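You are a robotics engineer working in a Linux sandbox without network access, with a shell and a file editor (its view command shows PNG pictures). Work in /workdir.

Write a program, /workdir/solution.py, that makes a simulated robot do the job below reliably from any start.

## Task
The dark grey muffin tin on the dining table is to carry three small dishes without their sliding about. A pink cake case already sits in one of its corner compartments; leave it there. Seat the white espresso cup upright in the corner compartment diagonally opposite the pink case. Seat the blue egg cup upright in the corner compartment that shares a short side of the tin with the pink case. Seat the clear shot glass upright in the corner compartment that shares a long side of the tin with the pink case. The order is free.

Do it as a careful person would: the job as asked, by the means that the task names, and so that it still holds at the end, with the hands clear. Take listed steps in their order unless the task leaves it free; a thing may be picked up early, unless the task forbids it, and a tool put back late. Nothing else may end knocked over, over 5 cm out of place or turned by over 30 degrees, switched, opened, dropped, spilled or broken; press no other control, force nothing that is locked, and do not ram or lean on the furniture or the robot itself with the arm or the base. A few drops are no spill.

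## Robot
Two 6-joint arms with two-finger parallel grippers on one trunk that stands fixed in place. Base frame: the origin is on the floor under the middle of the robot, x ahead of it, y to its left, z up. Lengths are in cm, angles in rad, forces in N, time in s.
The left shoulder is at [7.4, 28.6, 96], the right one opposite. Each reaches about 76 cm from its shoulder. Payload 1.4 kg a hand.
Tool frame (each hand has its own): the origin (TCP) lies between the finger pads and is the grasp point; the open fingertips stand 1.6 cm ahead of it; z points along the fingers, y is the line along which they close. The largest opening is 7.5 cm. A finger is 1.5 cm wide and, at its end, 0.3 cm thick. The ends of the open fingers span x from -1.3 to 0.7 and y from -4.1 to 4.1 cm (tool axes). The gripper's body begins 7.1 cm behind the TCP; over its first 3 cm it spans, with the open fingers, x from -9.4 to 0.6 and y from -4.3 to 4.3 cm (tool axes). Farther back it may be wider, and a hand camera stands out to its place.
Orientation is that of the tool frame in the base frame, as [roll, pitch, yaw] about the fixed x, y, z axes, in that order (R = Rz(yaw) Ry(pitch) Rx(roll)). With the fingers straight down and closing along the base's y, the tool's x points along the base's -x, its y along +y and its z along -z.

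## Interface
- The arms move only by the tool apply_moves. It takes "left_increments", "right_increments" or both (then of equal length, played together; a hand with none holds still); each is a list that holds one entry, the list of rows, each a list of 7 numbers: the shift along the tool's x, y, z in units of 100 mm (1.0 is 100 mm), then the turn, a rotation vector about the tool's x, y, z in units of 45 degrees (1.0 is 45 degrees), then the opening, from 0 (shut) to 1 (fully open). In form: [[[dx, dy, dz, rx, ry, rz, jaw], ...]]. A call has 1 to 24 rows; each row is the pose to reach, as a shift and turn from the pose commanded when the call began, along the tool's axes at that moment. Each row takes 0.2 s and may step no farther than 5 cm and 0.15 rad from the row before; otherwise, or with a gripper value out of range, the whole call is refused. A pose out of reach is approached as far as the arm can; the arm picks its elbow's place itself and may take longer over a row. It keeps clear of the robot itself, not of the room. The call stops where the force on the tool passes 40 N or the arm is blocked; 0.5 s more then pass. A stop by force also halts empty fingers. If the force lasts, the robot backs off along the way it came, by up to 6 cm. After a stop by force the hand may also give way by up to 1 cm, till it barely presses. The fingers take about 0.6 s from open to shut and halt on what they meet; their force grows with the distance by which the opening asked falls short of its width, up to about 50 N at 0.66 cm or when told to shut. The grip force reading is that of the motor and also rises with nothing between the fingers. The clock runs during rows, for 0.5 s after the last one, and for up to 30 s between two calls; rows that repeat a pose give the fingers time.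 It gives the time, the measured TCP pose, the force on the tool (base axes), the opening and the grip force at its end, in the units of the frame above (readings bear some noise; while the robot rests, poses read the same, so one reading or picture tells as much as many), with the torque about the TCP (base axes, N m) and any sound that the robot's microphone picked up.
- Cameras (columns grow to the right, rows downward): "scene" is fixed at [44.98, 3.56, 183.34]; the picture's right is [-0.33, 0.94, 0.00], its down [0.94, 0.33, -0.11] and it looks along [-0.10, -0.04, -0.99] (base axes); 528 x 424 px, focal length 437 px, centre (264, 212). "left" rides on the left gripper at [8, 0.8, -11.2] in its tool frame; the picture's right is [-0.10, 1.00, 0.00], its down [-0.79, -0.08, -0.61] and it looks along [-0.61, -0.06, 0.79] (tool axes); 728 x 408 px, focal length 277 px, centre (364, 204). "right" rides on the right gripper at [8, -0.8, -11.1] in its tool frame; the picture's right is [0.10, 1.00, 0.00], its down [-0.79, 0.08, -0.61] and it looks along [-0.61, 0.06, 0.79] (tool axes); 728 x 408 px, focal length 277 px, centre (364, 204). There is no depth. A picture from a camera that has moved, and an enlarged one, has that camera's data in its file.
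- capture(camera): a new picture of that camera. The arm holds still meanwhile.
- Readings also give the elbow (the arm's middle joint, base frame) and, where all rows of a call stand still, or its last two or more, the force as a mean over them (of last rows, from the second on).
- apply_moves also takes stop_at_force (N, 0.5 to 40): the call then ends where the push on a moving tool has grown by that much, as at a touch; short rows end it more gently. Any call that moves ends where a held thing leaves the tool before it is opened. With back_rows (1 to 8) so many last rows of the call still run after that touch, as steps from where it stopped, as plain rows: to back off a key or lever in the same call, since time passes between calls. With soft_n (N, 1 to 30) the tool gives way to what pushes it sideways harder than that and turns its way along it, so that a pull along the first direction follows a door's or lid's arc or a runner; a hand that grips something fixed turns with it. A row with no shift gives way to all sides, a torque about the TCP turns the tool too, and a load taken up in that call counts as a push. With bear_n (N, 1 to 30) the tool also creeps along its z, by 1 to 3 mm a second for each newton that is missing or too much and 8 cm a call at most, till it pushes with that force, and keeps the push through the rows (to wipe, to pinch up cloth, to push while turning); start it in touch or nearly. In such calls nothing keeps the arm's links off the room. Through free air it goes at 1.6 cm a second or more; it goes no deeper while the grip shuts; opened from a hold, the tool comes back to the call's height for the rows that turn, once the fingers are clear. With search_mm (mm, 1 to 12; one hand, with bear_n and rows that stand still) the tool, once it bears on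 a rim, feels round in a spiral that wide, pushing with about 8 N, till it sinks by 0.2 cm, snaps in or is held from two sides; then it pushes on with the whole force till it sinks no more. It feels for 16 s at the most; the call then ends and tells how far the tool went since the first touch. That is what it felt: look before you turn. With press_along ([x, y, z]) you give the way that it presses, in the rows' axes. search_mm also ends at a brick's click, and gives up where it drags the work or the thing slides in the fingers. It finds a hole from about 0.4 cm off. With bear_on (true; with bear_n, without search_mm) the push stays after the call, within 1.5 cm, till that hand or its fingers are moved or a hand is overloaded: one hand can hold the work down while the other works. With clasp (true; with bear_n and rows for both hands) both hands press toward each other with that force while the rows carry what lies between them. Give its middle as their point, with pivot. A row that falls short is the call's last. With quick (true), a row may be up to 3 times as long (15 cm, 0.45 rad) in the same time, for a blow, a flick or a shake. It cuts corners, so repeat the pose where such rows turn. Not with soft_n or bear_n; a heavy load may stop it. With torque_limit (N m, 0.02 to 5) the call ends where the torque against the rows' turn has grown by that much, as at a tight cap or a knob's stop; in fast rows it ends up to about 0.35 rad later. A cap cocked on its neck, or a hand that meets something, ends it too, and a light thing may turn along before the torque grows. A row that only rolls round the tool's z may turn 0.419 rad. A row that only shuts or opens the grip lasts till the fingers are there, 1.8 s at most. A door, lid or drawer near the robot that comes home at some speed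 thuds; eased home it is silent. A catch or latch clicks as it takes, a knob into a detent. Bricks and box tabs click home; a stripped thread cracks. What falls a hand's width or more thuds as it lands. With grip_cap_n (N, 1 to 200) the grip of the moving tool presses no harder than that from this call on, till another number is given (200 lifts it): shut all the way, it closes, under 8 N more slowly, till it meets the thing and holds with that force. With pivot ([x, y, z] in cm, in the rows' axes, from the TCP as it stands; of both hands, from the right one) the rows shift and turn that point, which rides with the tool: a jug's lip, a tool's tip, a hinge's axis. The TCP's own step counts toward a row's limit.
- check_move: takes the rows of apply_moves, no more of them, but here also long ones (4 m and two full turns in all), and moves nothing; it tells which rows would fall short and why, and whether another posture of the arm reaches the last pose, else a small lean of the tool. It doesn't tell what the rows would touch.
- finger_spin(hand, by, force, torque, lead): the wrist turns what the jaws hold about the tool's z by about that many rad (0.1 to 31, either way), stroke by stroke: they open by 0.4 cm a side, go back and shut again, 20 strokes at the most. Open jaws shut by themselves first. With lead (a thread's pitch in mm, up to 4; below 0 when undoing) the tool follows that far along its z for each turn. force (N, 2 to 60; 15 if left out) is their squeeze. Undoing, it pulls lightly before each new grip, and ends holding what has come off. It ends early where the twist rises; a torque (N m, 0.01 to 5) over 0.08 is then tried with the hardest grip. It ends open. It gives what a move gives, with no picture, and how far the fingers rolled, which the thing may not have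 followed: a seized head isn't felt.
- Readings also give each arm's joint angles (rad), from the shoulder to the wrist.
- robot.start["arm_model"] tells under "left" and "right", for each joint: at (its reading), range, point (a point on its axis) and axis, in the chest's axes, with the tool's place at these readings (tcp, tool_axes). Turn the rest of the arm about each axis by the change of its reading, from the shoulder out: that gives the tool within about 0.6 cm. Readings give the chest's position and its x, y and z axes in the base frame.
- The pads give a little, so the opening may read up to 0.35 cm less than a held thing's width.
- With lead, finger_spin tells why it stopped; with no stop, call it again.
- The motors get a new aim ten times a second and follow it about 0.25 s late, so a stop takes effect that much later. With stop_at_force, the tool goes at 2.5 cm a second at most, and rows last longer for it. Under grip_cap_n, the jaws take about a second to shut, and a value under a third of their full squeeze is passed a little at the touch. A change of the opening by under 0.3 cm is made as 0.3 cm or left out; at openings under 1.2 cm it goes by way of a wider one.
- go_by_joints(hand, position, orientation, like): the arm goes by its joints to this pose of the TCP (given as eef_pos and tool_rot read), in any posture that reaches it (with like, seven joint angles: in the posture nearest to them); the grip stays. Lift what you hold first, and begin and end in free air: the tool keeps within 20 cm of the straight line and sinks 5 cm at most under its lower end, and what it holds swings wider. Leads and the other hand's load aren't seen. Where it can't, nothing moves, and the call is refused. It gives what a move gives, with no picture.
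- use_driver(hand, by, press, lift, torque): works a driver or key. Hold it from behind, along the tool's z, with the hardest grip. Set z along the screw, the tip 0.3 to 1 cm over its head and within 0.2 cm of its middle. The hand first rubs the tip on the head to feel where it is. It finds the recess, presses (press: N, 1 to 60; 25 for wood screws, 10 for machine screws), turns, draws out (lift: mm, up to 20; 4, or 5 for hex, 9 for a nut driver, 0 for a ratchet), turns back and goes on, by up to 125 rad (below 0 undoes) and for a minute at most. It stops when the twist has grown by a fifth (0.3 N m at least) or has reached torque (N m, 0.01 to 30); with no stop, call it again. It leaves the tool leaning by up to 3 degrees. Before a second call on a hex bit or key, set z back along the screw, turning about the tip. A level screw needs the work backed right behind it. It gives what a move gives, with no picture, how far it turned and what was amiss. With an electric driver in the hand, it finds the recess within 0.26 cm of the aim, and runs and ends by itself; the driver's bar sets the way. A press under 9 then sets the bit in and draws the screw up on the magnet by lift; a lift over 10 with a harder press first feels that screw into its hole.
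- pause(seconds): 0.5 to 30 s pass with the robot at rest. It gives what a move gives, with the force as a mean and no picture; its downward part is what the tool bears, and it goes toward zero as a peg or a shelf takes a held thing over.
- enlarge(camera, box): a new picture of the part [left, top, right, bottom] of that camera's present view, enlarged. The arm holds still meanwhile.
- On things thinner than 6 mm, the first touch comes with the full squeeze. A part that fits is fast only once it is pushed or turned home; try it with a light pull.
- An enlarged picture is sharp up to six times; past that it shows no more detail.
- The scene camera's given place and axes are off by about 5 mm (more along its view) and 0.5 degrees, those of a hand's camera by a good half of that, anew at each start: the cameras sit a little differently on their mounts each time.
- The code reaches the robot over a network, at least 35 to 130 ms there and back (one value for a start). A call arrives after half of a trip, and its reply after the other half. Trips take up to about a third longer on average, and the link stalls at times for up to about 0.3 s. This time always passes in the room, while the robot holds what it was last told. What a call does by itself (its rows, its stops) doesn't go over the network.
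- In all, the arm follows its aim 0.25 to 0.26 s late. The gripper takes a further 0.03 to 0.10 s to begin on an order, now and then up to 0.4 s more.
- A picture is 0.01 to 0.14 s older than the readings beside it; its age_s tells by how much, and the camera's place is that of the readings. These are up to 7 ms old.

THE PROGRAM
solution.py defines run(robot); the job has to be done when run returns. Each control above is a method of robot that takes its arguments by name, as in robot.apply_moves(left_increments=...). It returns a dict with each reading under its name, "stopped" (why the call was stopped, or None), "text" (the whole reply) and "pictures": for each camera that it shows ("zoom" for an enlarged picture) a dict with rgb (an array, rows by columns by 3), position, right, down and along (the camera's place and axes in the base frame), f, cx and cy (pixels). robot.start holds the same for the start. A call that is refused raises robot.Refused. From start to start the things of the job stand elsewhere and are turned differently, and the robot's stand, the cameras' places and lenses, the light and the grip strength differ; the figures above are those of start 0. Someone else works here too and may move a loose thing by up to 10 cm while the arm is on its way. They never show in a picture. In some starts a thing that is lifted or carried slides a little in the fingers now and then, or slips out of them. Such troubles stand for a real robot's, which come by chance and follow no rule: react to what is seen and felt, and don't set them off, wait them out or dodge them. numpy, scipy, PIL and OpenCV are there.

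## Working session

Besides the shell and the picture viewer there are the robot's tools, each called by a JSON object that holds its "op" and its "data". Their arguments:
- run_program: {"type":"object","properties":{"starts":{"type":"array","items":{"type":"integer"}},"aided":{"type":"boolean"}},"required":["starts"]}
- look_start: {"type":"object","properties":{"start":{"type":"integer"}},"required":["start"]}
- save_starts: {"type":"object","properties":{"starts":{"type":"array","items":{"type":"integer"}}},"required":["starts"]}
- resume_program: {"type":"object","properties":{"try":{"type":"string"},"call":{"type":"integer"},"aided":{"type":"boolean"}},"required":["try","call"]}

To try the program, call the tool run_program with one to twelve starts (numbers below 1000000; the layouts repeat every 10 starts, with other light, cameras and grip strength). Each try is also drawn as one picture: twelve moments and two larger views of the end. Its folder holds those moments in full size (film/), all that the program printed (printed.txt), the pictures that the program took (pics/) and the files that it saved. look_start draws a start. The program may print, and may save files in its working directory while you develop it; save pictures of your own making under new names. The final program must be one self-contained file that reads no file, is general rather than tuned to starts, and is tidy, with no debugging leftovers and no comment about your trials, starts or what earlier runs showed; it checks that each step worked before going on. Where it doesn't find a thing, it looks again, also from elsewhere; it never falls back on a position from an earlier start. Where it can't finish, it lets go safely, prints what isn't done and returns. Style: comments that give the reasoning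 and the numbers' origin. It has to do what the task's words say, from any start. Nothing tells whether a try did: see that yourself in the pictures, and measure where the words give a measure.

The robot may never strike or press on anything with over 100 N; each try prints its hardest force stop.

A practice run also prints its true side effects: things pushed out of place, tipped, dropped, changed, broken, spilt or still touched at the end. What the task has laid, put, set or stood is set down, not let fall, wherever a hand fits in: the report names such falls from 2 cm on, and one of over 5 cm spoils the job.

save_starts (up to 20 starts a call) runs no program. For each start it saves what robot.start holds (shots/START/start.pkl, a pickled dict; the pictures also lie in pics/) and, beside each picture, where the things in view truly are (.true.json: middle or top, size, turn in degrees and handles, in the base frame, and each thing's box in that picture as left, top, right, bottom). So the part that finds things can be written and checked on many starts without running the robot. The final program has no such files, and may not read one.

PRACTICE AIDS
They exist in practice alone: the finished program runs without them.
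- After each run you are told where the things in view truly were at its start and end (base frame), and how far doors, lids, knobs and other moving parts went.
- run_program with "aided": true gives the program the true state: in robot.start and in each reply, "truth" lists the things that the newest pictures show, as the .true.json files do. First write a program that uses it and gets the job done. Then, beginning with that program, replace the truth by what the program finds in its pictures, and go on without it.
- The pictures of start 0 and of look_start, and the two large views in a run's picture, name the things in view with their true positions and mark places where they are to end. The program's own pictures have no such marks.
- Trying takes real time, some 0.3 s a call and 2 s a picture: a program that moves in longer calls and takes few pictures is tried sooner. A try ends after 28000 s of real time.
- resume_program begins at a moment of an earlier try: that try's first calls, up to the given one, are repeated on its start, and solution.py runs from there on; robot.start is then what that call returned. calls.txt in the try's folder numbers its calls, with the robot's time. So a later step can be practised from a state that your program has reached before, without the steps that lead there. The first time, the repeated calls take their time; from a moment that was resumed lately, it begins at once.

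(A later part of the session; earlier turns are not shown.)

```bash
cd /workdir; wc -l dev/parts/*; cat dev/parts/10_head.py dev/parts/20_vision.py
```

```text
  146 dev/parts/10_head.py
  371 dev/parts/20_vision.py
  173 dev/parts/30_scene.py
  117 dev/parts/35_room.py
  316 dev/parts/40_arm.py
  182 dev/parts/45_plan.py
  367 dev/parts/50_job.py
   87 dev/parts/90_debug.py
 1759 total
"""Seat an espresso cup, a shot glass and an egg cup in three corners of a muffin tin.

The overhead camera tells roughly where things are. The arms' readings are off by degrees and
by up to a centimetre, so all fine work is steered by the hand's camera: known shapes are fitted
to the edges in its pictures. The fingertips tell where that camera sits on the hand, the tin's
compartments tell how the hand lies in the room, and a dish's outline tells where the dish is.

The job goes in rounds: survey the table, then move one dish one step nearer to its seat. So a
dish that has been moved or has slipped is simply found anew, and one that has fallen over is
stood up on the table first.

Lengths are in cm, angles in rad, and places in the base frame unless said otherwise.
"""
import copy
from collections import Counter
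from contextlib import suppress
from dataclasses import dataclass

import cv2
import numpy as np
from scipy.ndimage import map_coordinates
from scipy.spatial.transform import Rotation

UP = np.array([0.0, 0.0, 1.0])
DEG = np.pi / 180

# The furniture and the tin. The compartments ("wells") are measured in hand camera pictures.
TABLE_Z = 76.0
TIN_TOP_Z = TABLE_Z + 3.35
TIN_FLOOR_Z = TABLE_Z + 0.45
TIN_HALF = np.array([17.5, 13.25])      # half of the long and of the short side
WELL_PITCH = np.array([8.0, 8.3])       # along the long and the short side
WELL_RADIUS, WELL_FLOOR_RADIUS = 3.49, 2.5
WELLS = [(i, j) for i in (-1.5, -0.5, 0.5, 1.5) for j in (-1, 0, 1)]    # in pitches
RIM_POINTS = 28                         # with which a well is sought in a picture


@dataclass(frozen=True)
class Dish:
    """A dish as a solid of revolution, measured in enlarged pictures."""
    name: str
    profile: tuple      # (radius, height) from the foot up to the rim
    bore: float         # inner radius of the rim
    well: tuple         # the compartment that it belongs in
    perch: float = 0.0  # how far above that compartment's floor its taper holds the dish
    floor: tuple = ()   # (radius, height) of its inner floor, if that has a sharp edge
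    # The most tilt that passes for upright. A flat foot either stands square on the well's floor
    # or leans far more than this against its wall, so this is just the error of a measurement.
    slant: float = 9 * DEG

    @property
    def radius(self):
        return self.profile[-1][0]

    @property
    def height(self):
        return self.profile[-1][1]


# The tin's axes are chosen to point at the pink case, so it is always in well (1.5, 1). The
# other corner of its short side is then (1.5, -1), and that of its long side (-1.5, 1).
CASE = Dish("cake case", ((2.4, 0), (3.2, 3.0)), 3.1, (1.5, 1), 0.15)
CUP = Dish("espresso cup", ((1.8, 0), (2.8, 1.5), (3.08, 5.5)), 2.78, (-1.5, -1), 0.65,
           (1.53, 0.3), 4.5 * DEG)      # it sits like a ball in a cone, at any small tilt
GLASS = Dish("shot glass", ((1.7, 0), (2.28, 5.5)), 2.05, (-1.5, 1))
EGG_CUP = Dish("egg cup", ((1.98, 0), (1.88, 0.4), (0.75, 1.2), (0.9, 1.45), (2.0, 2.6),
                           (2.27, 4.8)), 2.01, (1.5, -1))
LYING_TILT = 85 * DEG       # all three taper by 4 to 6 degrees

# Outline of one fully open finger as its camera sees it (tool frame): along the outer side to
# the tip and back along the inner side. Mean of fits to pictures with many camera mounts.
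FINGER_OUTLINE = np.array([(0.75, 5.19, -3.3), (0.70, 4.41, -1.31), (0.52, 4.03, 1.67),
                           (0.53, 3.75, 1.52), (-0.52, 3.75, 1.53), (-1.97, 3.75, -0.11)])
FINGERTIP = np.array([0.0, 0.0, 1.55])      # between the ends of the pads (tool frame)
FULL_GAP = 7.5


class Trouble(Exception):
    """A step did not work; the table has to be looked at afresh."""


def turn(rotvec):
    return Rotation.from_rotvec(rotvec).as_matrix()


def rotvec_of(matrix):
    return Rotation.from_matrix(matrix).as_rotvec()


def inverted(matrix):
    return np.swapaxes(matrix, -1, -2)


def rotated(matrix, v):
    return (matrix @ v[..., None])[..., 0]


def norm(v):
    return np.linalg.norm(v, axis=-1)


def unit(v):
    return v / (norm(v)[..., None] + 1e-12)


def heading(angle):
    return np.stack([np.cos(angle), np.sin(angle), np.zeros_like(angle)], -1)


def angle_between(a, b):
    return np.arccos(np.clip((a * b).sum(-1), -1, 1))


def turn_onto(a, b):
    """The smallest rotation that takes one direction to another."""
    return turn(unit(np.cross(a, b)) * angle_between(a, b))


def axes_along(z):
    """Three axes at right angles, as columns, of which the last is given."""
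    x = unit(np.cross(z, (0, 1, 0) if abs(z[2]) > 0.99 else UP))
    return np.stack([x, np.cross(z, x), z], 1)


def at_height(xy, z):
    return np.concatenate([xy[..., :2], np.full(xy.shape[:-1] + (1,), float(z))], -1)


def grid(xs, ys):
    return np.stack(np.meshgrid(xs, ys, indexing="ij"), -1)


def corner_distance(a, b):
    """Signed distance from a body, given the signed distances from two faces at right angles."""
    return np.hypot(np.maximum(a, 0), np.maximum(b, 0)) + np.minimum(np.maximum(a, b), 0)


def spaced(points, order, apart, count):
    """Up to `count` indices from `order`, skipping points within `apart` of an earlier one."""
    chosen = []
    while len(order) and len(chosen) < count:
        chosen.append(order[0])
        order = order[norm(points[order] - points[order[0]]) > apart]
    return chosen


# ------------------------------------------------------------------ pictures and edge fitting

class View:
    """A picture with its camera's place and axes (columns: right, down, along)."""

    def __init__(self, picture):
        self.rgb = picture["rgb"]
        self.place = np.array(picture["position"], float)
        axes = np.array([picture["right"], picture["down"], picture["along"]], float).T
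        self.axes = Rotation.from_matrix(axes).as_matrix()
        self.f = picture["f"]
        self.centre = np.array([picture["cx"], picture["cy"]]) - 0.5    # pixel middles count
        self.size = np.array(self.rgb.shape[1::-1])
        # In logarithms an edge is as strong in dim light as in bright; the 15 damps dark grain.
        self.log = cv2.GaussianBlur(np.log(self.rgb.astype(np.float32) + 15), (0, 0), 0.9)
        self.free = np.zeros(self.rgb.shape[:2], np.uint8)      # where edges may be trusted
        self.free[3:-3, 3:-3] = 1
        self._fields = {}

    def project(self, points):
        d = (points - self.place) @ self.axes
        return d[..., :2] / np.maximum(d[..., 2:], 1e-3) * self.f + self.centre

    def scale(self, point):
        """Pixels per cm at a point."""
        return self.f / ((point - self.place) @ self.axes[:, 2])

    def hide(self, points, margin):
        """Blank out what a convex body with these points covers, and a margin in pixels."""
        hull = cv2.convexHull(np.clip(self.project(points), -5000, 5000).astype(np.int32))
        cv2.fillConvexPoly(self.free, hull, 0)
        cv2.polylines(self.free, [hull], True, 0, 2 * margin + 1)
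        self._fields = {}

    def hide_line(self, points, width):
        """Blank out a closed line, `width` cm wide."""
        pixels = np.rint(np.clip(self.project(points), -5000, 5000)).astype(np.int32)
        thickness = np.clip(width * self.scale(points.mean(0)), 2, 20)
        cv2.polylines(self.free, [pixels], True, 0, int(thickness))
        self._fields = {}

    def copy(self):
        """The same picture, to blank out other parts of it."""
        other = copy.copy(self)
        other.free = self.free.copy()
        return other

    def pick(self, image, pixels):
        at = np.clip(np.rint(pixels), 0, self.size - 1).astype(np.intp)
        return image[at[..., 1], at[..., 0]]

    def shows(self, points):
        return self.pick(self.free, self.project(points)) > 0

    def colour(self, points):
        """Logarithms of red, green and blue at these points."""
        return self.pick(self.log, self.project(points))

    def slope(self):
        """For each pixel, by what share the colour that changes most does so to the next."""
        return np.sqrt(sum((cv2.Sobel(self.log, -1, *order) / 8) ** 2
                           for order in ((1, 0), (0, 1))).max(2))

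    def normals(self, points, tangents):
        along = self.project(points + 0.01 * tangents) - self.project(points)
        return unit(along[..., ::-1] * (1, -1))

    def field(self, blur):
        """Thinned edges as doubled-angle vectors, spread by `blur` pixels.

        Doubling the angle makes light-to-dark and dark-to-light alike, and lets grain and
        texture cancel out. Faint edges count nearly as much as strong ones: a white cup on a
        light table must not lose against the tin beside it.
        """
        if not self._fields:
            gx, gy = (cv2.Sobel(self.log, -1, *order) / 8 for order in ((1, 0), (0, 1)))
            cos2, sin2 = (gx * gx - gy * gy).mean(2), (2 * gx * gy).mean(2)
            power = np.hypot(cos2, sin2)
            angle = np.arctan2(sin2, cos2) / 2
            dx, dy = (np.int16(2e4 * np.sqrt(power) * f(angle)) for f in (np.cos, np.sin))
            thin = cv2.Canny(dx, dy, 60, 120, L2gradient=True) > 0
            weight = thin * self.free / (power + 0.008 ** 2)    # half weight at 0.8 % a pixel
            self._fields[0] = np.dstack([cos2 * weight, sin2 * weight]).astype(np.float32)
        if blur not in self._fields:
            spread = cv2.GaussianBlur(self._fields[0], (0, 0), blur) * (2.5 * blur)
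            self._fields[blur] = spread / np.maximum(np.linalg.norm(spread, axis=2), 1)[..., None]
        return self._fields[blur]

    def support(self, points, normals, blur):
        """For each point, about 1 if an edge with that normal runs through it, else about 0."""
        seen = self.pick(self.field(blur), self.project(points))
        nx, ny = normals[..., 0], normals[..., 1]
        return seen[..., 0] * (nx * nx - ny * ny) + seen[..., 1] * (2 * nx * ny)

    def edge_offsets(self, pixels, normals, reach):
        """How far along its normal each pixel is from an edge, and that edge's contrast."""
        steps = np.arange(-reach - 1, reach + 1.01, 0.5)
        side = normals[:, ::-1] * (1, -1)
        at = (pixels[:, None, None] + steps[:, None, None] * normals[:, None, None]
              + np.array([-1.5, 0, 1.5])[:, None] * side[:, None, None])
        cut = np.stack([map_coordinates(self.log[..., c], [at[..., 1], at[..., 0]], order=1,
                                        mode="nearest").mean(2) for c in range(3)], -1)
        slope = np.sqrt(((cut[:, 2:] - cut[:, :-2]) ** 2).mean(2))
        before, here, after = slope[:, :-2], slope[:, 1:-1], slope[:, 2:]
        steps = steps[2:-2]
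        merit = ((here >= before) & (here > after)) * np.sqrt(here) * np.exp(-(steps / reach) ** 2)
        row, best = np.arange(len(pixels)), merit.argmax(1)
        a, b, c = before[row, best], here[row, best], after[row, best]
        vertex = np.clip((a - c) / (2 * (a - 2 * b + c) - 1e-9), -0.5, 0.5)
        return steps[best] + 0.5 * vertex, b * (merit[row, best] > 0)


@dataclass
class Fit:
    """A rigid motion about a pivot that brings a contour onto the edges of a picture."""
    pivot: np.ndarray
    motion: np.ndarray          # rotation vector, then shift
    count: int = 0              # visible contour points
    score: float = 0.0          # the share of them that lie on an edge
    strength: float = 0.0       # the same, but an edge of 5 % a pixel counts only half

    @property
    def rotation(self):
        return turn(self.motion[:3])

    def apply(self, points):
        return (points - self.pivot) @ self.rotation.T + self.pivot + self.motion[3:]

    def undo(self, points):
        return (points - self.pivot - self.motion[3:]) @ self.rotation + self.pivot


def fit_contour(view, contour, pivot, spread, blurs=(5, 3, 3, 2, 2, 1.3, 1.3), tries=4000):
    """Find the motion that lays a body's contour on the picture's edges.

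    contour(eye) gives points and tangents of the unmoved body as seen from `eye`. spread holds
    the standard deviations expected of the six numbers of the motion. A random search that
    narrows down on its best guesses comes first, as nearest-edge steps alone would catch on
    the wrong one of two close edges.
    """
    spread = np.array(spread, float)
    rng = np.random.default_rng(0)
    fit = Fit(np.array(pivot, float), np.zeros(6))
    guesses = rng.normal(size=(tries, 6)) * spread
    for blur in blurs:
        points, tangents = contour(fit.undo(view.place))
        normals = view.normals(fit.apply(points), tangents @ fit.rotation.T)
        count = max(view.shows(fit.apply(points)).sum(), 20)
        moved = (points - pivot) @ turn(guesses[:, :3]).transpose(0, 2, 1)
        moved += pivot + guesses[:, None, 3:]
        merit = view.support(moved, normals, blur).sum(1) / count
        merit -= 0.004 * ((guesses / spread) ** 2).sum(1)
        best = guesses[np.argsort(-merit)[:30]]
        fit.motion = best[0]
        # Breed from the best, with steps as wide and as slanted as they lie apart.
        a, b, c = (best[rng.integers(len(best), size=600)] for _ in range(3))
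        guesses = np.vstack([best, a + 0.6 * (b - c) + 0.02 * spread * rng.normal(size=(600, 6))])
    return refine_contour(view, contour, fit, spread)


def refine_contour(view, contour, fit, spread):
    """Pull a fit onto the nearest edges, to a fraction of a pixel, and score it."""
    for reach in (3, 2.5, 2, 2, 2, 2):
        points, tangents = contour(fit.undo(view.place))
        shown = view.shows(fit.apply(points))
        points, tangents = points[shown], tangents[shown] @ fit.rotation.T
        if len(points) < 12:
            return Fit(fit.pivot, fit.motion)
        pixels = view.project(fit.apply(points))
        normals = view.normals(fit.apply(points), tangents)
        offset, contrast = view.edge_offsets(pixels, normals, reach)
        nudged = [view.project(Fit(fit.pivot, fit.motion + 1e-4 * e).apply(points))
                  for e in np.eye(6)]
        slopes = np.stack([((p - pixels) * normals).sum(1) / 1e-4 for p in nudged], 1)
        # Faint and far edges count less. Neighbours err alike, so each is worth only 1 pixel.
        weight = contrast ** 2 / (contrast ** 2 + 0.01 ** 2) / (1 + (3 * offset / reach) ** 2)
        fit.motion = fit.motion + np.linalg.solve(
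            slopes.T @ (weight[:, None] * slopes) + np.diag(spread ** -2.0),
            slopes.T @ (weight * offset) - fit.motion / spread ** 2)
    support = view.support(fit.apply(points), normals, 1.3)
    fit.count, fit.score = len(points), support.mean()
    fit.strength = np.mean(support * contrast ** 2 / (contrast ** 2 + 0.05 ** 2))
    return fit


# ------------------------------------------------------------------------------------ shapes

def ring(radius, count):
    """Points and tangents of a level circle round the origin."""
    angles = np.arange(count) * 2 * np.pi / count
    return radius * heading(angles), heading(angles + np.pi / 2)


def segment(a, b, count):
    share = (np.arange(count)[:, None] + 0.5) / count
    return a + share * (b - a), np.tile(unit(b - a), (count, 1))


def joined(parts):
    return tuple(np.concatenate(column) for column in zip(*parts))


def finger_contour(_eye):
    return joined(segment(a * side, b * side, count)
                  for side in ((1, 1, 1), (1, -1, 1))
                  for a, b, count in zip(FINGER_OUTLINE, FINGER_OUTLINE[1:], (6, 10, 2, 8, 8)))


@dataclass(eq=False)
class Tin:
    centre: np.ndarray          # of its top
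    axes: np.ndarray            # rows: along the long and the short side, toward the pink case

    def well(self, index):
        return self.centre + (WELL_PITCH * index) @ self.axes

    def seat(self, dish):
        return Pose.standing(dish, self.well(dish.well), TIN_FLOOR_Z + dish.perch)

    def corners(self):
        return self.centre + (TIN_HALF * [(1, 1), (1, -1), (-1, -1), (-1, 1)]) @ self.axes

    def rims(self, wells):
        points, tangents = ring(WELL_RADIUS, RIM_POINTS)
        return joined((points + self.well(index), tangents) for index in wells)

    def outline(self):
        """The four sides, less the rounded corners."""
        corners = self.corners()
        return joined(segment(a + 2.6 * unit(b - a), b - 2.6 * unit(b - a), 20)
                      for a, b in zip(corners, np.roll(corners, 1, 0)))

    def distance(self, points):
        """How far points are outside the tin, seen from above; below 0 inside."""
        beyond = np.abs((points - self.centre) @ self.axes.T) - TIN_HALF
        return corner_distance(beyond[..., 0], beyond[..., 1])

    def off_well(self, points):
        """How far points are from the middle of the nearest well, seen from above."""
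        steps = (points - self.centre) @ self.axes.T / WELL_PITCH + CASE.well
        return norm((steps - np.clip(np.rint(steps), 0, (3, 2))) * WELL_PITCH)

    def clearance(self, points):
        """Distance from the tin, taken as a block with twelve holes."""
        z = points[..., 2]
        radius = np.interp(z, (TIN_FLOOR_Z, TIN_TOP_Z), (WELL_FLOOR_RADIUS, WELL_RADIUS), left=0)
        aside = np.maximum(self.distance(points), radius - self.off_well(points))
        return corner_distance(aside, z - TIN_TOP_Z)

    def hides(self, points, eye):
        """Whether the tin's top lies between the eye and these points."""
        share = (TIN_TOP_Z - points[:, 2:]) / (eye[2] - points[:, 2:])
        crossing = points + share * (eye - points)
        return ((points[:, 2] < TIN_TOP_Z) & (eye[2] > TIN_TOP_Z) & (self.distance(crossing) < 0)
                & (self.off_well(crossing) > WELL_RADIUS))


@dataclass(eq=False)
class Pose:
    """Where a dish is: the middle of its rim, and its axis from the foot to the rim."""
    dish: Dish
    rim: np.ndarray
    axis: np.ndarray

    @classmethod
    def around(cls, dish, middle, axis):
        return cls(dish, middle + dish.height / 2 * axis, axis)

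    @classmethod
    def standing(cls, dish, place, floor=TABLE_Z):
        return cls(dish, at_height(place, floor + dish.height), UP)

    @property
    def foot(self):
        return self.rim - self.dish.height * self.axis

    @property
    def middle(self):
        return self.rim - self.dish.height / 2 * self.axis

    @property
    def tilt(self):
        return angle_between(self.axis, UP)

    @property
    def bottom(self):
        """Height of the lowest point."""
        return min(self.foot[2] + h * self.axis[2] - r * np.sin(self.tilt)
                   for r, h in self.dish.profile)

    def frame(self):
        return axes_along(self.axis)

    def moved(self, fit):
        return Pose(self.dish, fit.apply(self.rim), fit.rotation @ self.axis)

    def shifted(self, shift):
        return Pose(self.dish, self.rim + shift, self.axis)

    def on_table(self):
        return self.shifted((TABLE_Z - self.bottom) * UP)

    def in_hand(self, tcp, axes):
        """This pose in the tool frame."""
        return Pose(self.dish, (self.rim - tcp) @ axes, self.axis @ axes)

    def in_room(self, tcp, axes):
        """This pose, which is given in the tool frame, in the base frame."""
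        return Pose(self.dish, axes @ self.rim + tcp, axes @ self.axis)

    def centred(self):
        """This pose, which is given in the tool frame, as shut fingers leave it."""
        return Pose(self.dish, self.rim * (1, 0, 1), unit(self.axis * (1, 0, 1)))

    def hull(self):
        """Points all over the outside."""
        radii, heights = np.array(self.dish.profile).T
        points = [ring(np.interp(h, heights, radii), 16)[0] + h * UP
                  for h in np.linspace(0, self.dish.height, 8)]
        return np.concatenate(points) @ self.frame().T + self.foot

    def clearance(self, points):
        """Distance from the dish, taken as a solid cylinder."""
        height = (points - self.middle) @ self.axis
        aside = norm(points - self.middle - height[..., None] * self.axis)
        return corner_distance(aside - self.dish.radius, np.abs(height) - self.dish.height / 2)

    def contour(self, eye):
        """The rim's two circles and the silhouette, as far as they are seen from `eye`."""
        frame = self.frame()
        eye = (eye - self.foot) @ frame
        radii, heights = np.array(self.dish.profile).T
        flare = np.diff(radii) / np.diff(heights)
        # Each band of the wall is a cone. It faces the eye where the eye's offset along the
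        # radius exceeds the radius that the cone would have at the eye's height.
        at_eye = radii[:-1] + flare * (eye[2] - heights[:-1])
        outward, tangents = ring(1.0, 120)
        facing = np.vstack([np.full(120, eye[2] < 0), outward @ eye > at_eye[:, None],
                            np.full(120, eye[2] > heights[-1])])
        parts = []
        for k, (r, h) in enumerate(self.dish.profile):
            edge = facing[k] != facing[k + 1] if k < len(flare) else facing[k] | facing[k + 1]
            parts.append((r * outward[edge] + h * UP, tangents[edge]))
        for k in np.flatnonzero(np.abs(at_eye) < norm(eye[:2])):
            count = int(np.ceil(7 * (heights[k + 1] - heights[k])))
            for side in (-1, 1):
                out = heading(np.arctan2(eye[1], eye[0])
                              + side * np.arccos(at_eye[k] / norm(eye[:2])))
                parts.append(segment(radii[k] * out + heights[k] * UP,
                                     radii[k + 1] * out + heights[k + 1] * UP, count))
        points, along = joined(parts)
        ray = points[:, None] + np.linspace(0.3, 7, 16)[:, None] * unit(eye - points)[:, None]
        wall = np.interp(ray[..., 2], heights, radii, left=0, right=0)
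        clear = (norm(ray[..., :2]) > wall - 0.03).all(1)
        parts = [(points[clear], along[clear])]
        if eye[2] > heights[-1]:
            parts.append((self.dish.bore * outward + heights[-1] * UP, tangents))
            if self.dish.floor:
                r, h = self.dish.floor
                points = r * outward + h * UP
                mouth = points + (heights[-1] - h) / (eye[2] - h) * (eye - points)
                clear = norm(mouth[:, :2]) < self.dish.bore
                parts.append((points[clear], tangents[clear]))
        points, along = joined(parts)
        # Keep one point to each 3 mm square of the view, so that no edge is counted twice.
        sight = points - eye
        flat = norm(sight).mean() * unit(sight) @ axes_along(unit(sight.mean(0)))[:, :2]
        keep = np.unique(np.floor(flat / 0.3) @ (1, 1000), return_index=True)[1]
        return points[keep] @ frame.T + self.foot, along[keep] @ frame.T
```

```bash
cd /workdir; cat dev/parts/30_scene.py dev/parts/35_room.py
```

```text
# ---------------------------------------------------------------------------- finding things

GRID_STEP = 0.3     # about a pixel of the overhead camera
# All of the table that the arms can reach.
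GRID = grid(np.arange(20, 85, GRID_STEP), np.arange(-62, 62, GRID_STEP))
PLACES = GRID.reshape(-1, 2)

# The ways that a dish can rest on the table, and evenly spread ways for it to lie in or on the
# tin (a golden-angle spiral; neighbours are about 14 degrees apart).
LYING_AXES = np.sin(LYING_TILT) * heading(np.arange(0, 360, 10) * DEG) + np.cos(LYING_TILT) * UP
TABLE_AXES = np.vstack([UP, -UP, LYING_AXES])
ANY_AXES = np.array([np.sqrt(1 - z * z) * heading(2.39996 * k) + z * UP
                     for k, z in enumerate(np.linspace(1, -1, 200))])

# The evidence for a dish's pose is the number of its outline's points that lie on a clear edge,
# less the share that may do so by chance; so a long outline beats a short one that fits as well.
# China gives 40 to 120 and the glass 25 to 55. From above, an empty well's floor can pass for
# the glass with up to 25; from near it cannot.
CHANCE = 0.15
SURE, LIKELY = 30, 15


def enlarge(robot, camera, view, point, half):
    """An enlarged picture of `half` cm round a point, or None if that is out of view.

    It takes over the corrected camera pose of `view`, a picture from the same place."""
    middle, reach = view.project(point), half * view.scale(point)
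    low, high = np.maximum(middle - reach, 0), np.minimum(middle + reach, view.size - 1)
    if reach < 0 or (high - low).min() < max(20, reach):
        return None
    reply = robot.enlarge(camera=camera, box=[float(x) for x in (*low, *high)])
    zoom = View(reply["pictures"]["zoom"])
    zoom.place, zoom.axes = view.place, view.axes
    return zoom


def circle_map(view, radius, z):
    """For each grid place, how well a level circle there lies on edges of the picture."""
    centres = at_height(GRID, z)
    points, tangents = ring(radius, 24)
    normals = view.normals(points + centres.mean((0, 1)), tangents)
    return np.mean([view.support(centres + p, n, 1.3) for p, n in zip(points, normals)], 0)


def pink_share(view, tin):
    """Share of the case's well that is pink: red beats green there by over 55 % (0.45 in
    logarithms), and on nothing else in the room by over 35 %."""
    inside = np.concatenate([ring(r, 16)[0] for r in (1.0, 1.8, 2.6)])
    seen = view.colour(inside + tin.well(CASE.well))
    return np.mean(seen[:, 0] - seen[:, 1] > 0.45)


def find_tin(view):
    """The tin in an overhead picture, from its lattice of twelve circles and the pink case.
    None if it is not seen.

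    The tin's size in the picture also tells how high the camera truly is; view is set right.
    """
    circles = circle_map(view, WELL_RADIUS, TIN_TOP_Z).astype(np.float32)
    sides = heading(np.arange(0, 180, 3)[:, None] * DEG + (0, np.pi / 2))
    lattices = np.array([
        sum(cv2.warpAffine(circles, np.array([[1, 0, -dy], [0, 1, -dx]]), circles.shape[::-1])
            for dx, dy, _ in (WELL_PITCH * WELLS) @ axes / GRID_STEP).ravel()
        for axes in sides])
    found = []
    # A lattice also fits one pitch aside, so the three best are tried with the tin's outline.
    for index in spaced(PLACES, np.argsort(-lattices.max(0)), 4.0, 3):
        tin = Tin(at_height(PLACES[index], TIN_TOP_Z), sides[lattices[:, index].argmax()])
        contour = joined([tin.rims(WELLS), tin.outline()])
        found.append((tin, fit_contour(view, lambda _eye: contour, tin.centre,
                                       (1e-4, 1e-4, 0.02, 0.4, 0.4, 1.5), (2, 1.3), 600)))
    tin, fit = max(found, key=lambda entry: entry[1].score)
    if fit.score < 0.4:
        return None
    view.place = view.place - fit.motion[5] * UP
    centre, axes = at_height(fit.apply(tin.centre), TIN_TOP_Z), tin.axes @ fit.rotation.T
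    tin = max((Tin(centre, at_height(axes, 0) * [[a], [b]]) for a in (1, -1) for b in (1, -1)),
              key=lambda flip: pink_share(view, flip))
    return tin if pink_share(view, tin) > 0.4 else None


def has_its_colour(view, pose):
    """Whether the picture shows the dish's colour inside its outline.

    In logarithms, blue less red is over 0.5 on the egg cup and within 0.25 of nothing on white
    or clear things, whatever the camera's cast. On fruit and on the case it is far below."""
    inside = pose.middle + 0.9 * (pose.hull() - pose.middle)
    seen = view.colour(inside[view.shows(inside)])
    if len(seen) < 6:
        return False
    blueness = seen[:, 2] - seen[:, 0]
    has_its_colour.q = np.round(np.percentile(blueness, (10, 50, 80)), 2) #DBG
    if pose.dish is EGG_CUP:
        return np.percentile(blueness, 80) > 0.35
    return -0.3 < np.median(blueness) < 0.35


def fit_dish(view, pose, tilt, shift, tin=None, pivot=None, tries=3000):
    """The dish's pose near an expected one, and the evidence for it. `tilt` (about the pivot, or
    else the rim) and `shift` tell how far off that expectation may be."""
    if view is None:
        return pose, 0.0

    def contour(eye):
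        points, tangents = pose.contour(eye)
        shown = slice(None) if tin is None else ~tin.hides(points, view.place)
        return points[shown], tangents[shown]

    widest = float(np.clip(np.rint(0.2 * view.scale(pose.rim)), 3, 8))      # 2 mm, in pixels
    blurs = sorted((widest, widest, 0.6 * widest, 3, 2, 2, 1.3), reverse=True)
    spread = np.append(np.broadcast_to(tilt, 3), np.broadcast_to(shift, 3))
    fit = fit_contour(view, contour, pose.rim if pivot is None else pivot, spread, blurs, tries)
    found = pose.moved(fit)
    evidence = (fit.strength - CHANCE) * fit.count if has_its_colour(view, found) else 0.0
    log(f"   fit {pose.dish.name} E{evidence:.0f} {fit.strength:.2f} n{fit.count} col {getattr(has_its_colour, 'q', 0)} at {np.round(found.middle, 2)} moved {np.round(fit.motion[3:], 1)} tilt {found.tilt / DEG:.0f} hd {np.arctan2(found.axis[1], found.axis[0]) / DEG:.0f}") #DBG
    if evidence > 10 or tries > 1500: show(pose.dish.name + " E%.0f" % evidence, view, found.contour(view.place)[0]) #DBG
    dump_fit(view, pose, tilt, shift, tin, pivot, tries, found, evidence) #DBG
    return found, evidence


def best_of(found):
    """The best of some (pose, evidence) pairs."""
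    return max(found, key=lambda pair: pair[1])


def standing_guesses(view, tin, dish):
    """Places on the table where an overhead picture shows a ring like the dish's rim."""
    z = TABLE_Z + dish.height
    scores = (circle_map(view, dish.radius, z) + circle_map(view, dish.bore, z)).ravel()
    scores[tin.distance(at_height(PLACES, 0)) < 1] = -np.inf
    poses = [Pose.standing(dish, PLACES[k]) for k in spaced(PLACES, np.argsort(-scores), 2.0, 6)]
    return [pose for pose in poses if has_its_colour(view, pose)]


def any_guesses(view, tin, dish, centre, reach, apart):
    """Poses in which the dish might stand or lie within `reach` of a place, the best first.

    Each way of resting is tried at each place of a fine grid. The answers differ from each
    other by `apart` cm at the rim or the foot."""
    steps = np.arange(-reach, reach + 0.01, 0.35)
    places = at_height(grid(steps, steps).reshape(-1, 2), 0) + centre
    blur = float(max(1.3, np.rint(0.17 * view.scale(places.mean(0)))))
    beside = tin.distance(places)
    found = []
    for axes, where in ((TABLE_AXES, places[beside > 1.5]), (ANY_AXES, places[beside < 3.0])):
        if not len(where):
            continue
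        poses = [Pose.around(dish, where.mean(0), axis) for axis in axes]
        if axes is TABLE_AXES:
            poses = [pose.on_table() for pose in poses]
        shifts = where - where.mean(0)
        scores = []
        for pose in poses:
            points, tangents = (part[::2] for part in pose.contour(view.place))
            normals = view.normals(points, tangents)
            scores.append((view.support(points + shifts[:, None], normals, blur) - 0.2).sum(1))
        scores = np.array(scores)
        pairs = [*enumerate(scores.argmax(1)), *zip(scores.argmax(0), range(len(where)))]
        found += [(scores[k, n], poses[k].shifted(shifts[n])) for k, n in pairs]
    ends = np.array([np.append(pose.rim, pose.foot) for _, pose in found])
    best = spaced(ends, np.argsort([-score for score, _ in found]), apart, 12)
    return [found[k][1] for k in best if has_its_colour(view, found[k][1])]


def identify(view, tin, guess, reach=1.5):
    """The best fitting pose of a dish near a guess, however it lies, and its evidence."""
    if view is None:
        return guess, 0.0
    guesses = any_guesses(view, tin, guess.dish, guess.middle, reach, 1.5)[:6]
    fits = [fit_dish(view, pose, 6 * DEG, 0.5, tin, tries=1500) for pose in guesses]
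    return best_of([(guess, 0.0), *fits])


# ------------------------------------------------------------------------ what is on the table

CLUTTER_TOP_Z = TABLE_Z + 13    # one picture tells no height, so take that of a fruit bowl
CLUTTER_SLOPE = 0.11    # wires and fruit change by more a pixel, a cloth's hem and shadows by less


class Room:
    """The tin, the dishes and the rest of the table, as of one overhead picture.

    `first` is the earliest such picture. Edges that it lacks are of things that have moved."""

    def __init__(self, overhead, tin, first):
        self.overhead, self.tin = overhead, tin
        self.slope = overhead.slope()
        self.novelty = np.maximum(self.slope - cv2.dilate(first.slope(), np.ones((3, 3))), 0)
        self.unknown = overhead.copy()      # all that is accounted for gets blanked out in it
        corners = tin.corners()
        self.unknown.hide(np.vstack([corners, at_height(corners, TABLE_Z)]), 5)

        # Only what lies behind the tin's front is certain to be table. The floor beside the
        # table is less than 60 % as light as its top; shadows are lighter.
        front, ahead = corners[:, 0].min() + 3, overhead.copy()
        ahead.hide(at_height(grid((-100, front), (-150, 150)).reshape(-1, 2), TABLE_Z), 0)
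        beside = np.abs(tin.distance(at_height(PLACES, 0)) - 6) < 2
        samples = overhead.project(at_height(PLACES[beside & (PLACES[:, 0] > front)], TABLE_Z))
        light = overhead.log.mean(2)
        self.ahead = ahead.free > 0
        self.dark = light < np.median(overhead.pick(light, samples)) - 0.5

        self.poses = {}
        self.add(tin.seat(CASE))

    def add(self, pose):
        """Take note of a dish, and map how far each pixel is from anything unknown, in cm."""
        self.poses[pose.dish] = pose
        self.unknown.hide(pose.hull(), 7)
        unknown = self.unknown.free > 0
        clutter = unknown & self.ahead & (self.slope > CLUTTER_SLOPE)
        strays = unknown & (self.novelty > CLUTTER_SLOPE)
        self.to_clutter, self.to_strays, self.to_rough = (
            cv2.distanceTransform(np.uint8(~mask), cv2.DIST_L2, 5)
            / self.overhead.scale(self.tin.centre)
            for mask in (clutter | strays, strays, clutter | (unknown & self.dark) | ~self.ahead))

    def others(self, dish):
        return [pose for pose in self.poses.values() if pose.dish is not dish]

    def is_seated(self, pose):
        """Whether a dish stands upright in its own well, whose floor leaves it 0.8 cm of play."""
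        off = pose.foot - self.tin.seat(pose.dish).foot
        return pose.tilt < pose.dish.slant and norm(off[:2]) < 1.3 and abs(off[2]) < 0.5

    def dropped(self, pose, way=-UP):
        """A pose slid along a downward line to where the dish meets the table or the tin."""
        shifts = np.arange(-4, 12, 0.1)[:, None] * way / -way[2]
        # Shrunk by a tenth, a dish that is seen a little askew does not catch in its well.
        points = pose.middle + 0.9 * (pose.hull() - pose.middle) + shifts[:, None]
        sunk = ((points[..., 2] < TABLE_Z) | (self.tin.clearance(points) < 0)).any(1)
        return pose.shifted(shifts[max(sunk.argmax() - 2, 0)])

    def settled(self, pose):
        """A pose made exact, if it is near to one in which the dish rests on the table."""
        tilt = min((0, LYING_TILT, np.pi), key=lambda rest: abs(rest - pose.tilt))
        if (self.tin.distance(pose.middle) < 1 or abs(tilt - pose.tilt) > 8 * DEG
                or abs(pose.bottom - TABLE_Z) > 1.2):
            return pose
        axis = np.sin(tilt) * unit(at_height(pose.axis, 0)) + np.cos(tilt) * UP
        return Pose(pose.dish, pose.rim, axis).on_table()

    def blank(self, view, dish):
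        """A copy of a view without the edges of the tin and of the other dishes."""
        if view is None:
            return None
        view = view.copy()
        for index in WELLS:
            view.hide_line(self.tin.rims([index])[0], 0.2)
        view.hide_line(self.tin.corners(), 0.2)
        for pose in self.others(dish):
            view.hide(pose.hull(), 3)
        return view

    def new_places(self, dish):
        """Places round which there are new edges that no other dish explains, the most first."""
        view = self.blank(self.overhead, dish)
        # Grain makes up to 2 % a pixel. The blur gathers an outline into a hill in its middle.
        novelty = np.clip(self.novelty - 0.02, 0, CLUTTER_SLOPE) * view.free
        novelty = cv2.GaussianBlur(novelty, (0, 0), 2 * view.scale(self.tin.centre))
        places = at_height(PLACES, TIN_TOP_Z + 1)
        amount = view.pick(novelty, view.project(places))
        order = np.argsort(-amount)
        log("   new", [(np.round(places[k, :2]).tolist(), round(float(amount[k] * 1000), 1)) for k in spaced(places, order, 4.0, 10)]) #DBG
        return places[spaced(places, order[amount[order] > 0.001], 4.0, 8)]

    def clearance(self, points, dish):
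        """Distance from the table, the tin and the dishes other than this one."""
        return np.min([points[..., 2] - TABLE_Z, self.tin.clearance(points),
                       *(pose.clearance(points) for pose in self.others(dish))], 0)

    def clutter_clearance(self, points, strays_only=False):
        """Distance from all unknown things, or only from those that have come since the start."""
        distances = self.to_strays if strays_only else self.to_clutter
        aside = self.overhead.pick(distances, self.overhead.project(points))
        return np.maximum(aside, points[..., 2] - CLUTTER_TOP_Z)

    def free_spots(self, dish, base):
        """Bare places on the table within an arm's easy reach, near to the dish's seat."""
        places = at_height(PLACES, TABLE_Z)
        bare = self.overhead.pick(self.to_rough, self.overhead.project(places))
        space = np.min([bare + 2, self.tin.distance(places),
                        *(pose.clearance(places + UP) for pose in self.others(dish))], 0)
        # The hand can lean every way only at about 40 cm from the arm's base.
        cost = (np.abs(norm((places - base)[:, :2]) - 40) + 1.5 * np.maximum(11 - space, 0)
                + 0.1 * norm(places - self.tin.well(dish.well)))
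        order = np.argsort(cost)
        return places[spaced(places, order[(space[order] > 6) & (cost[order] < 25)], 8.0, 2)]
```

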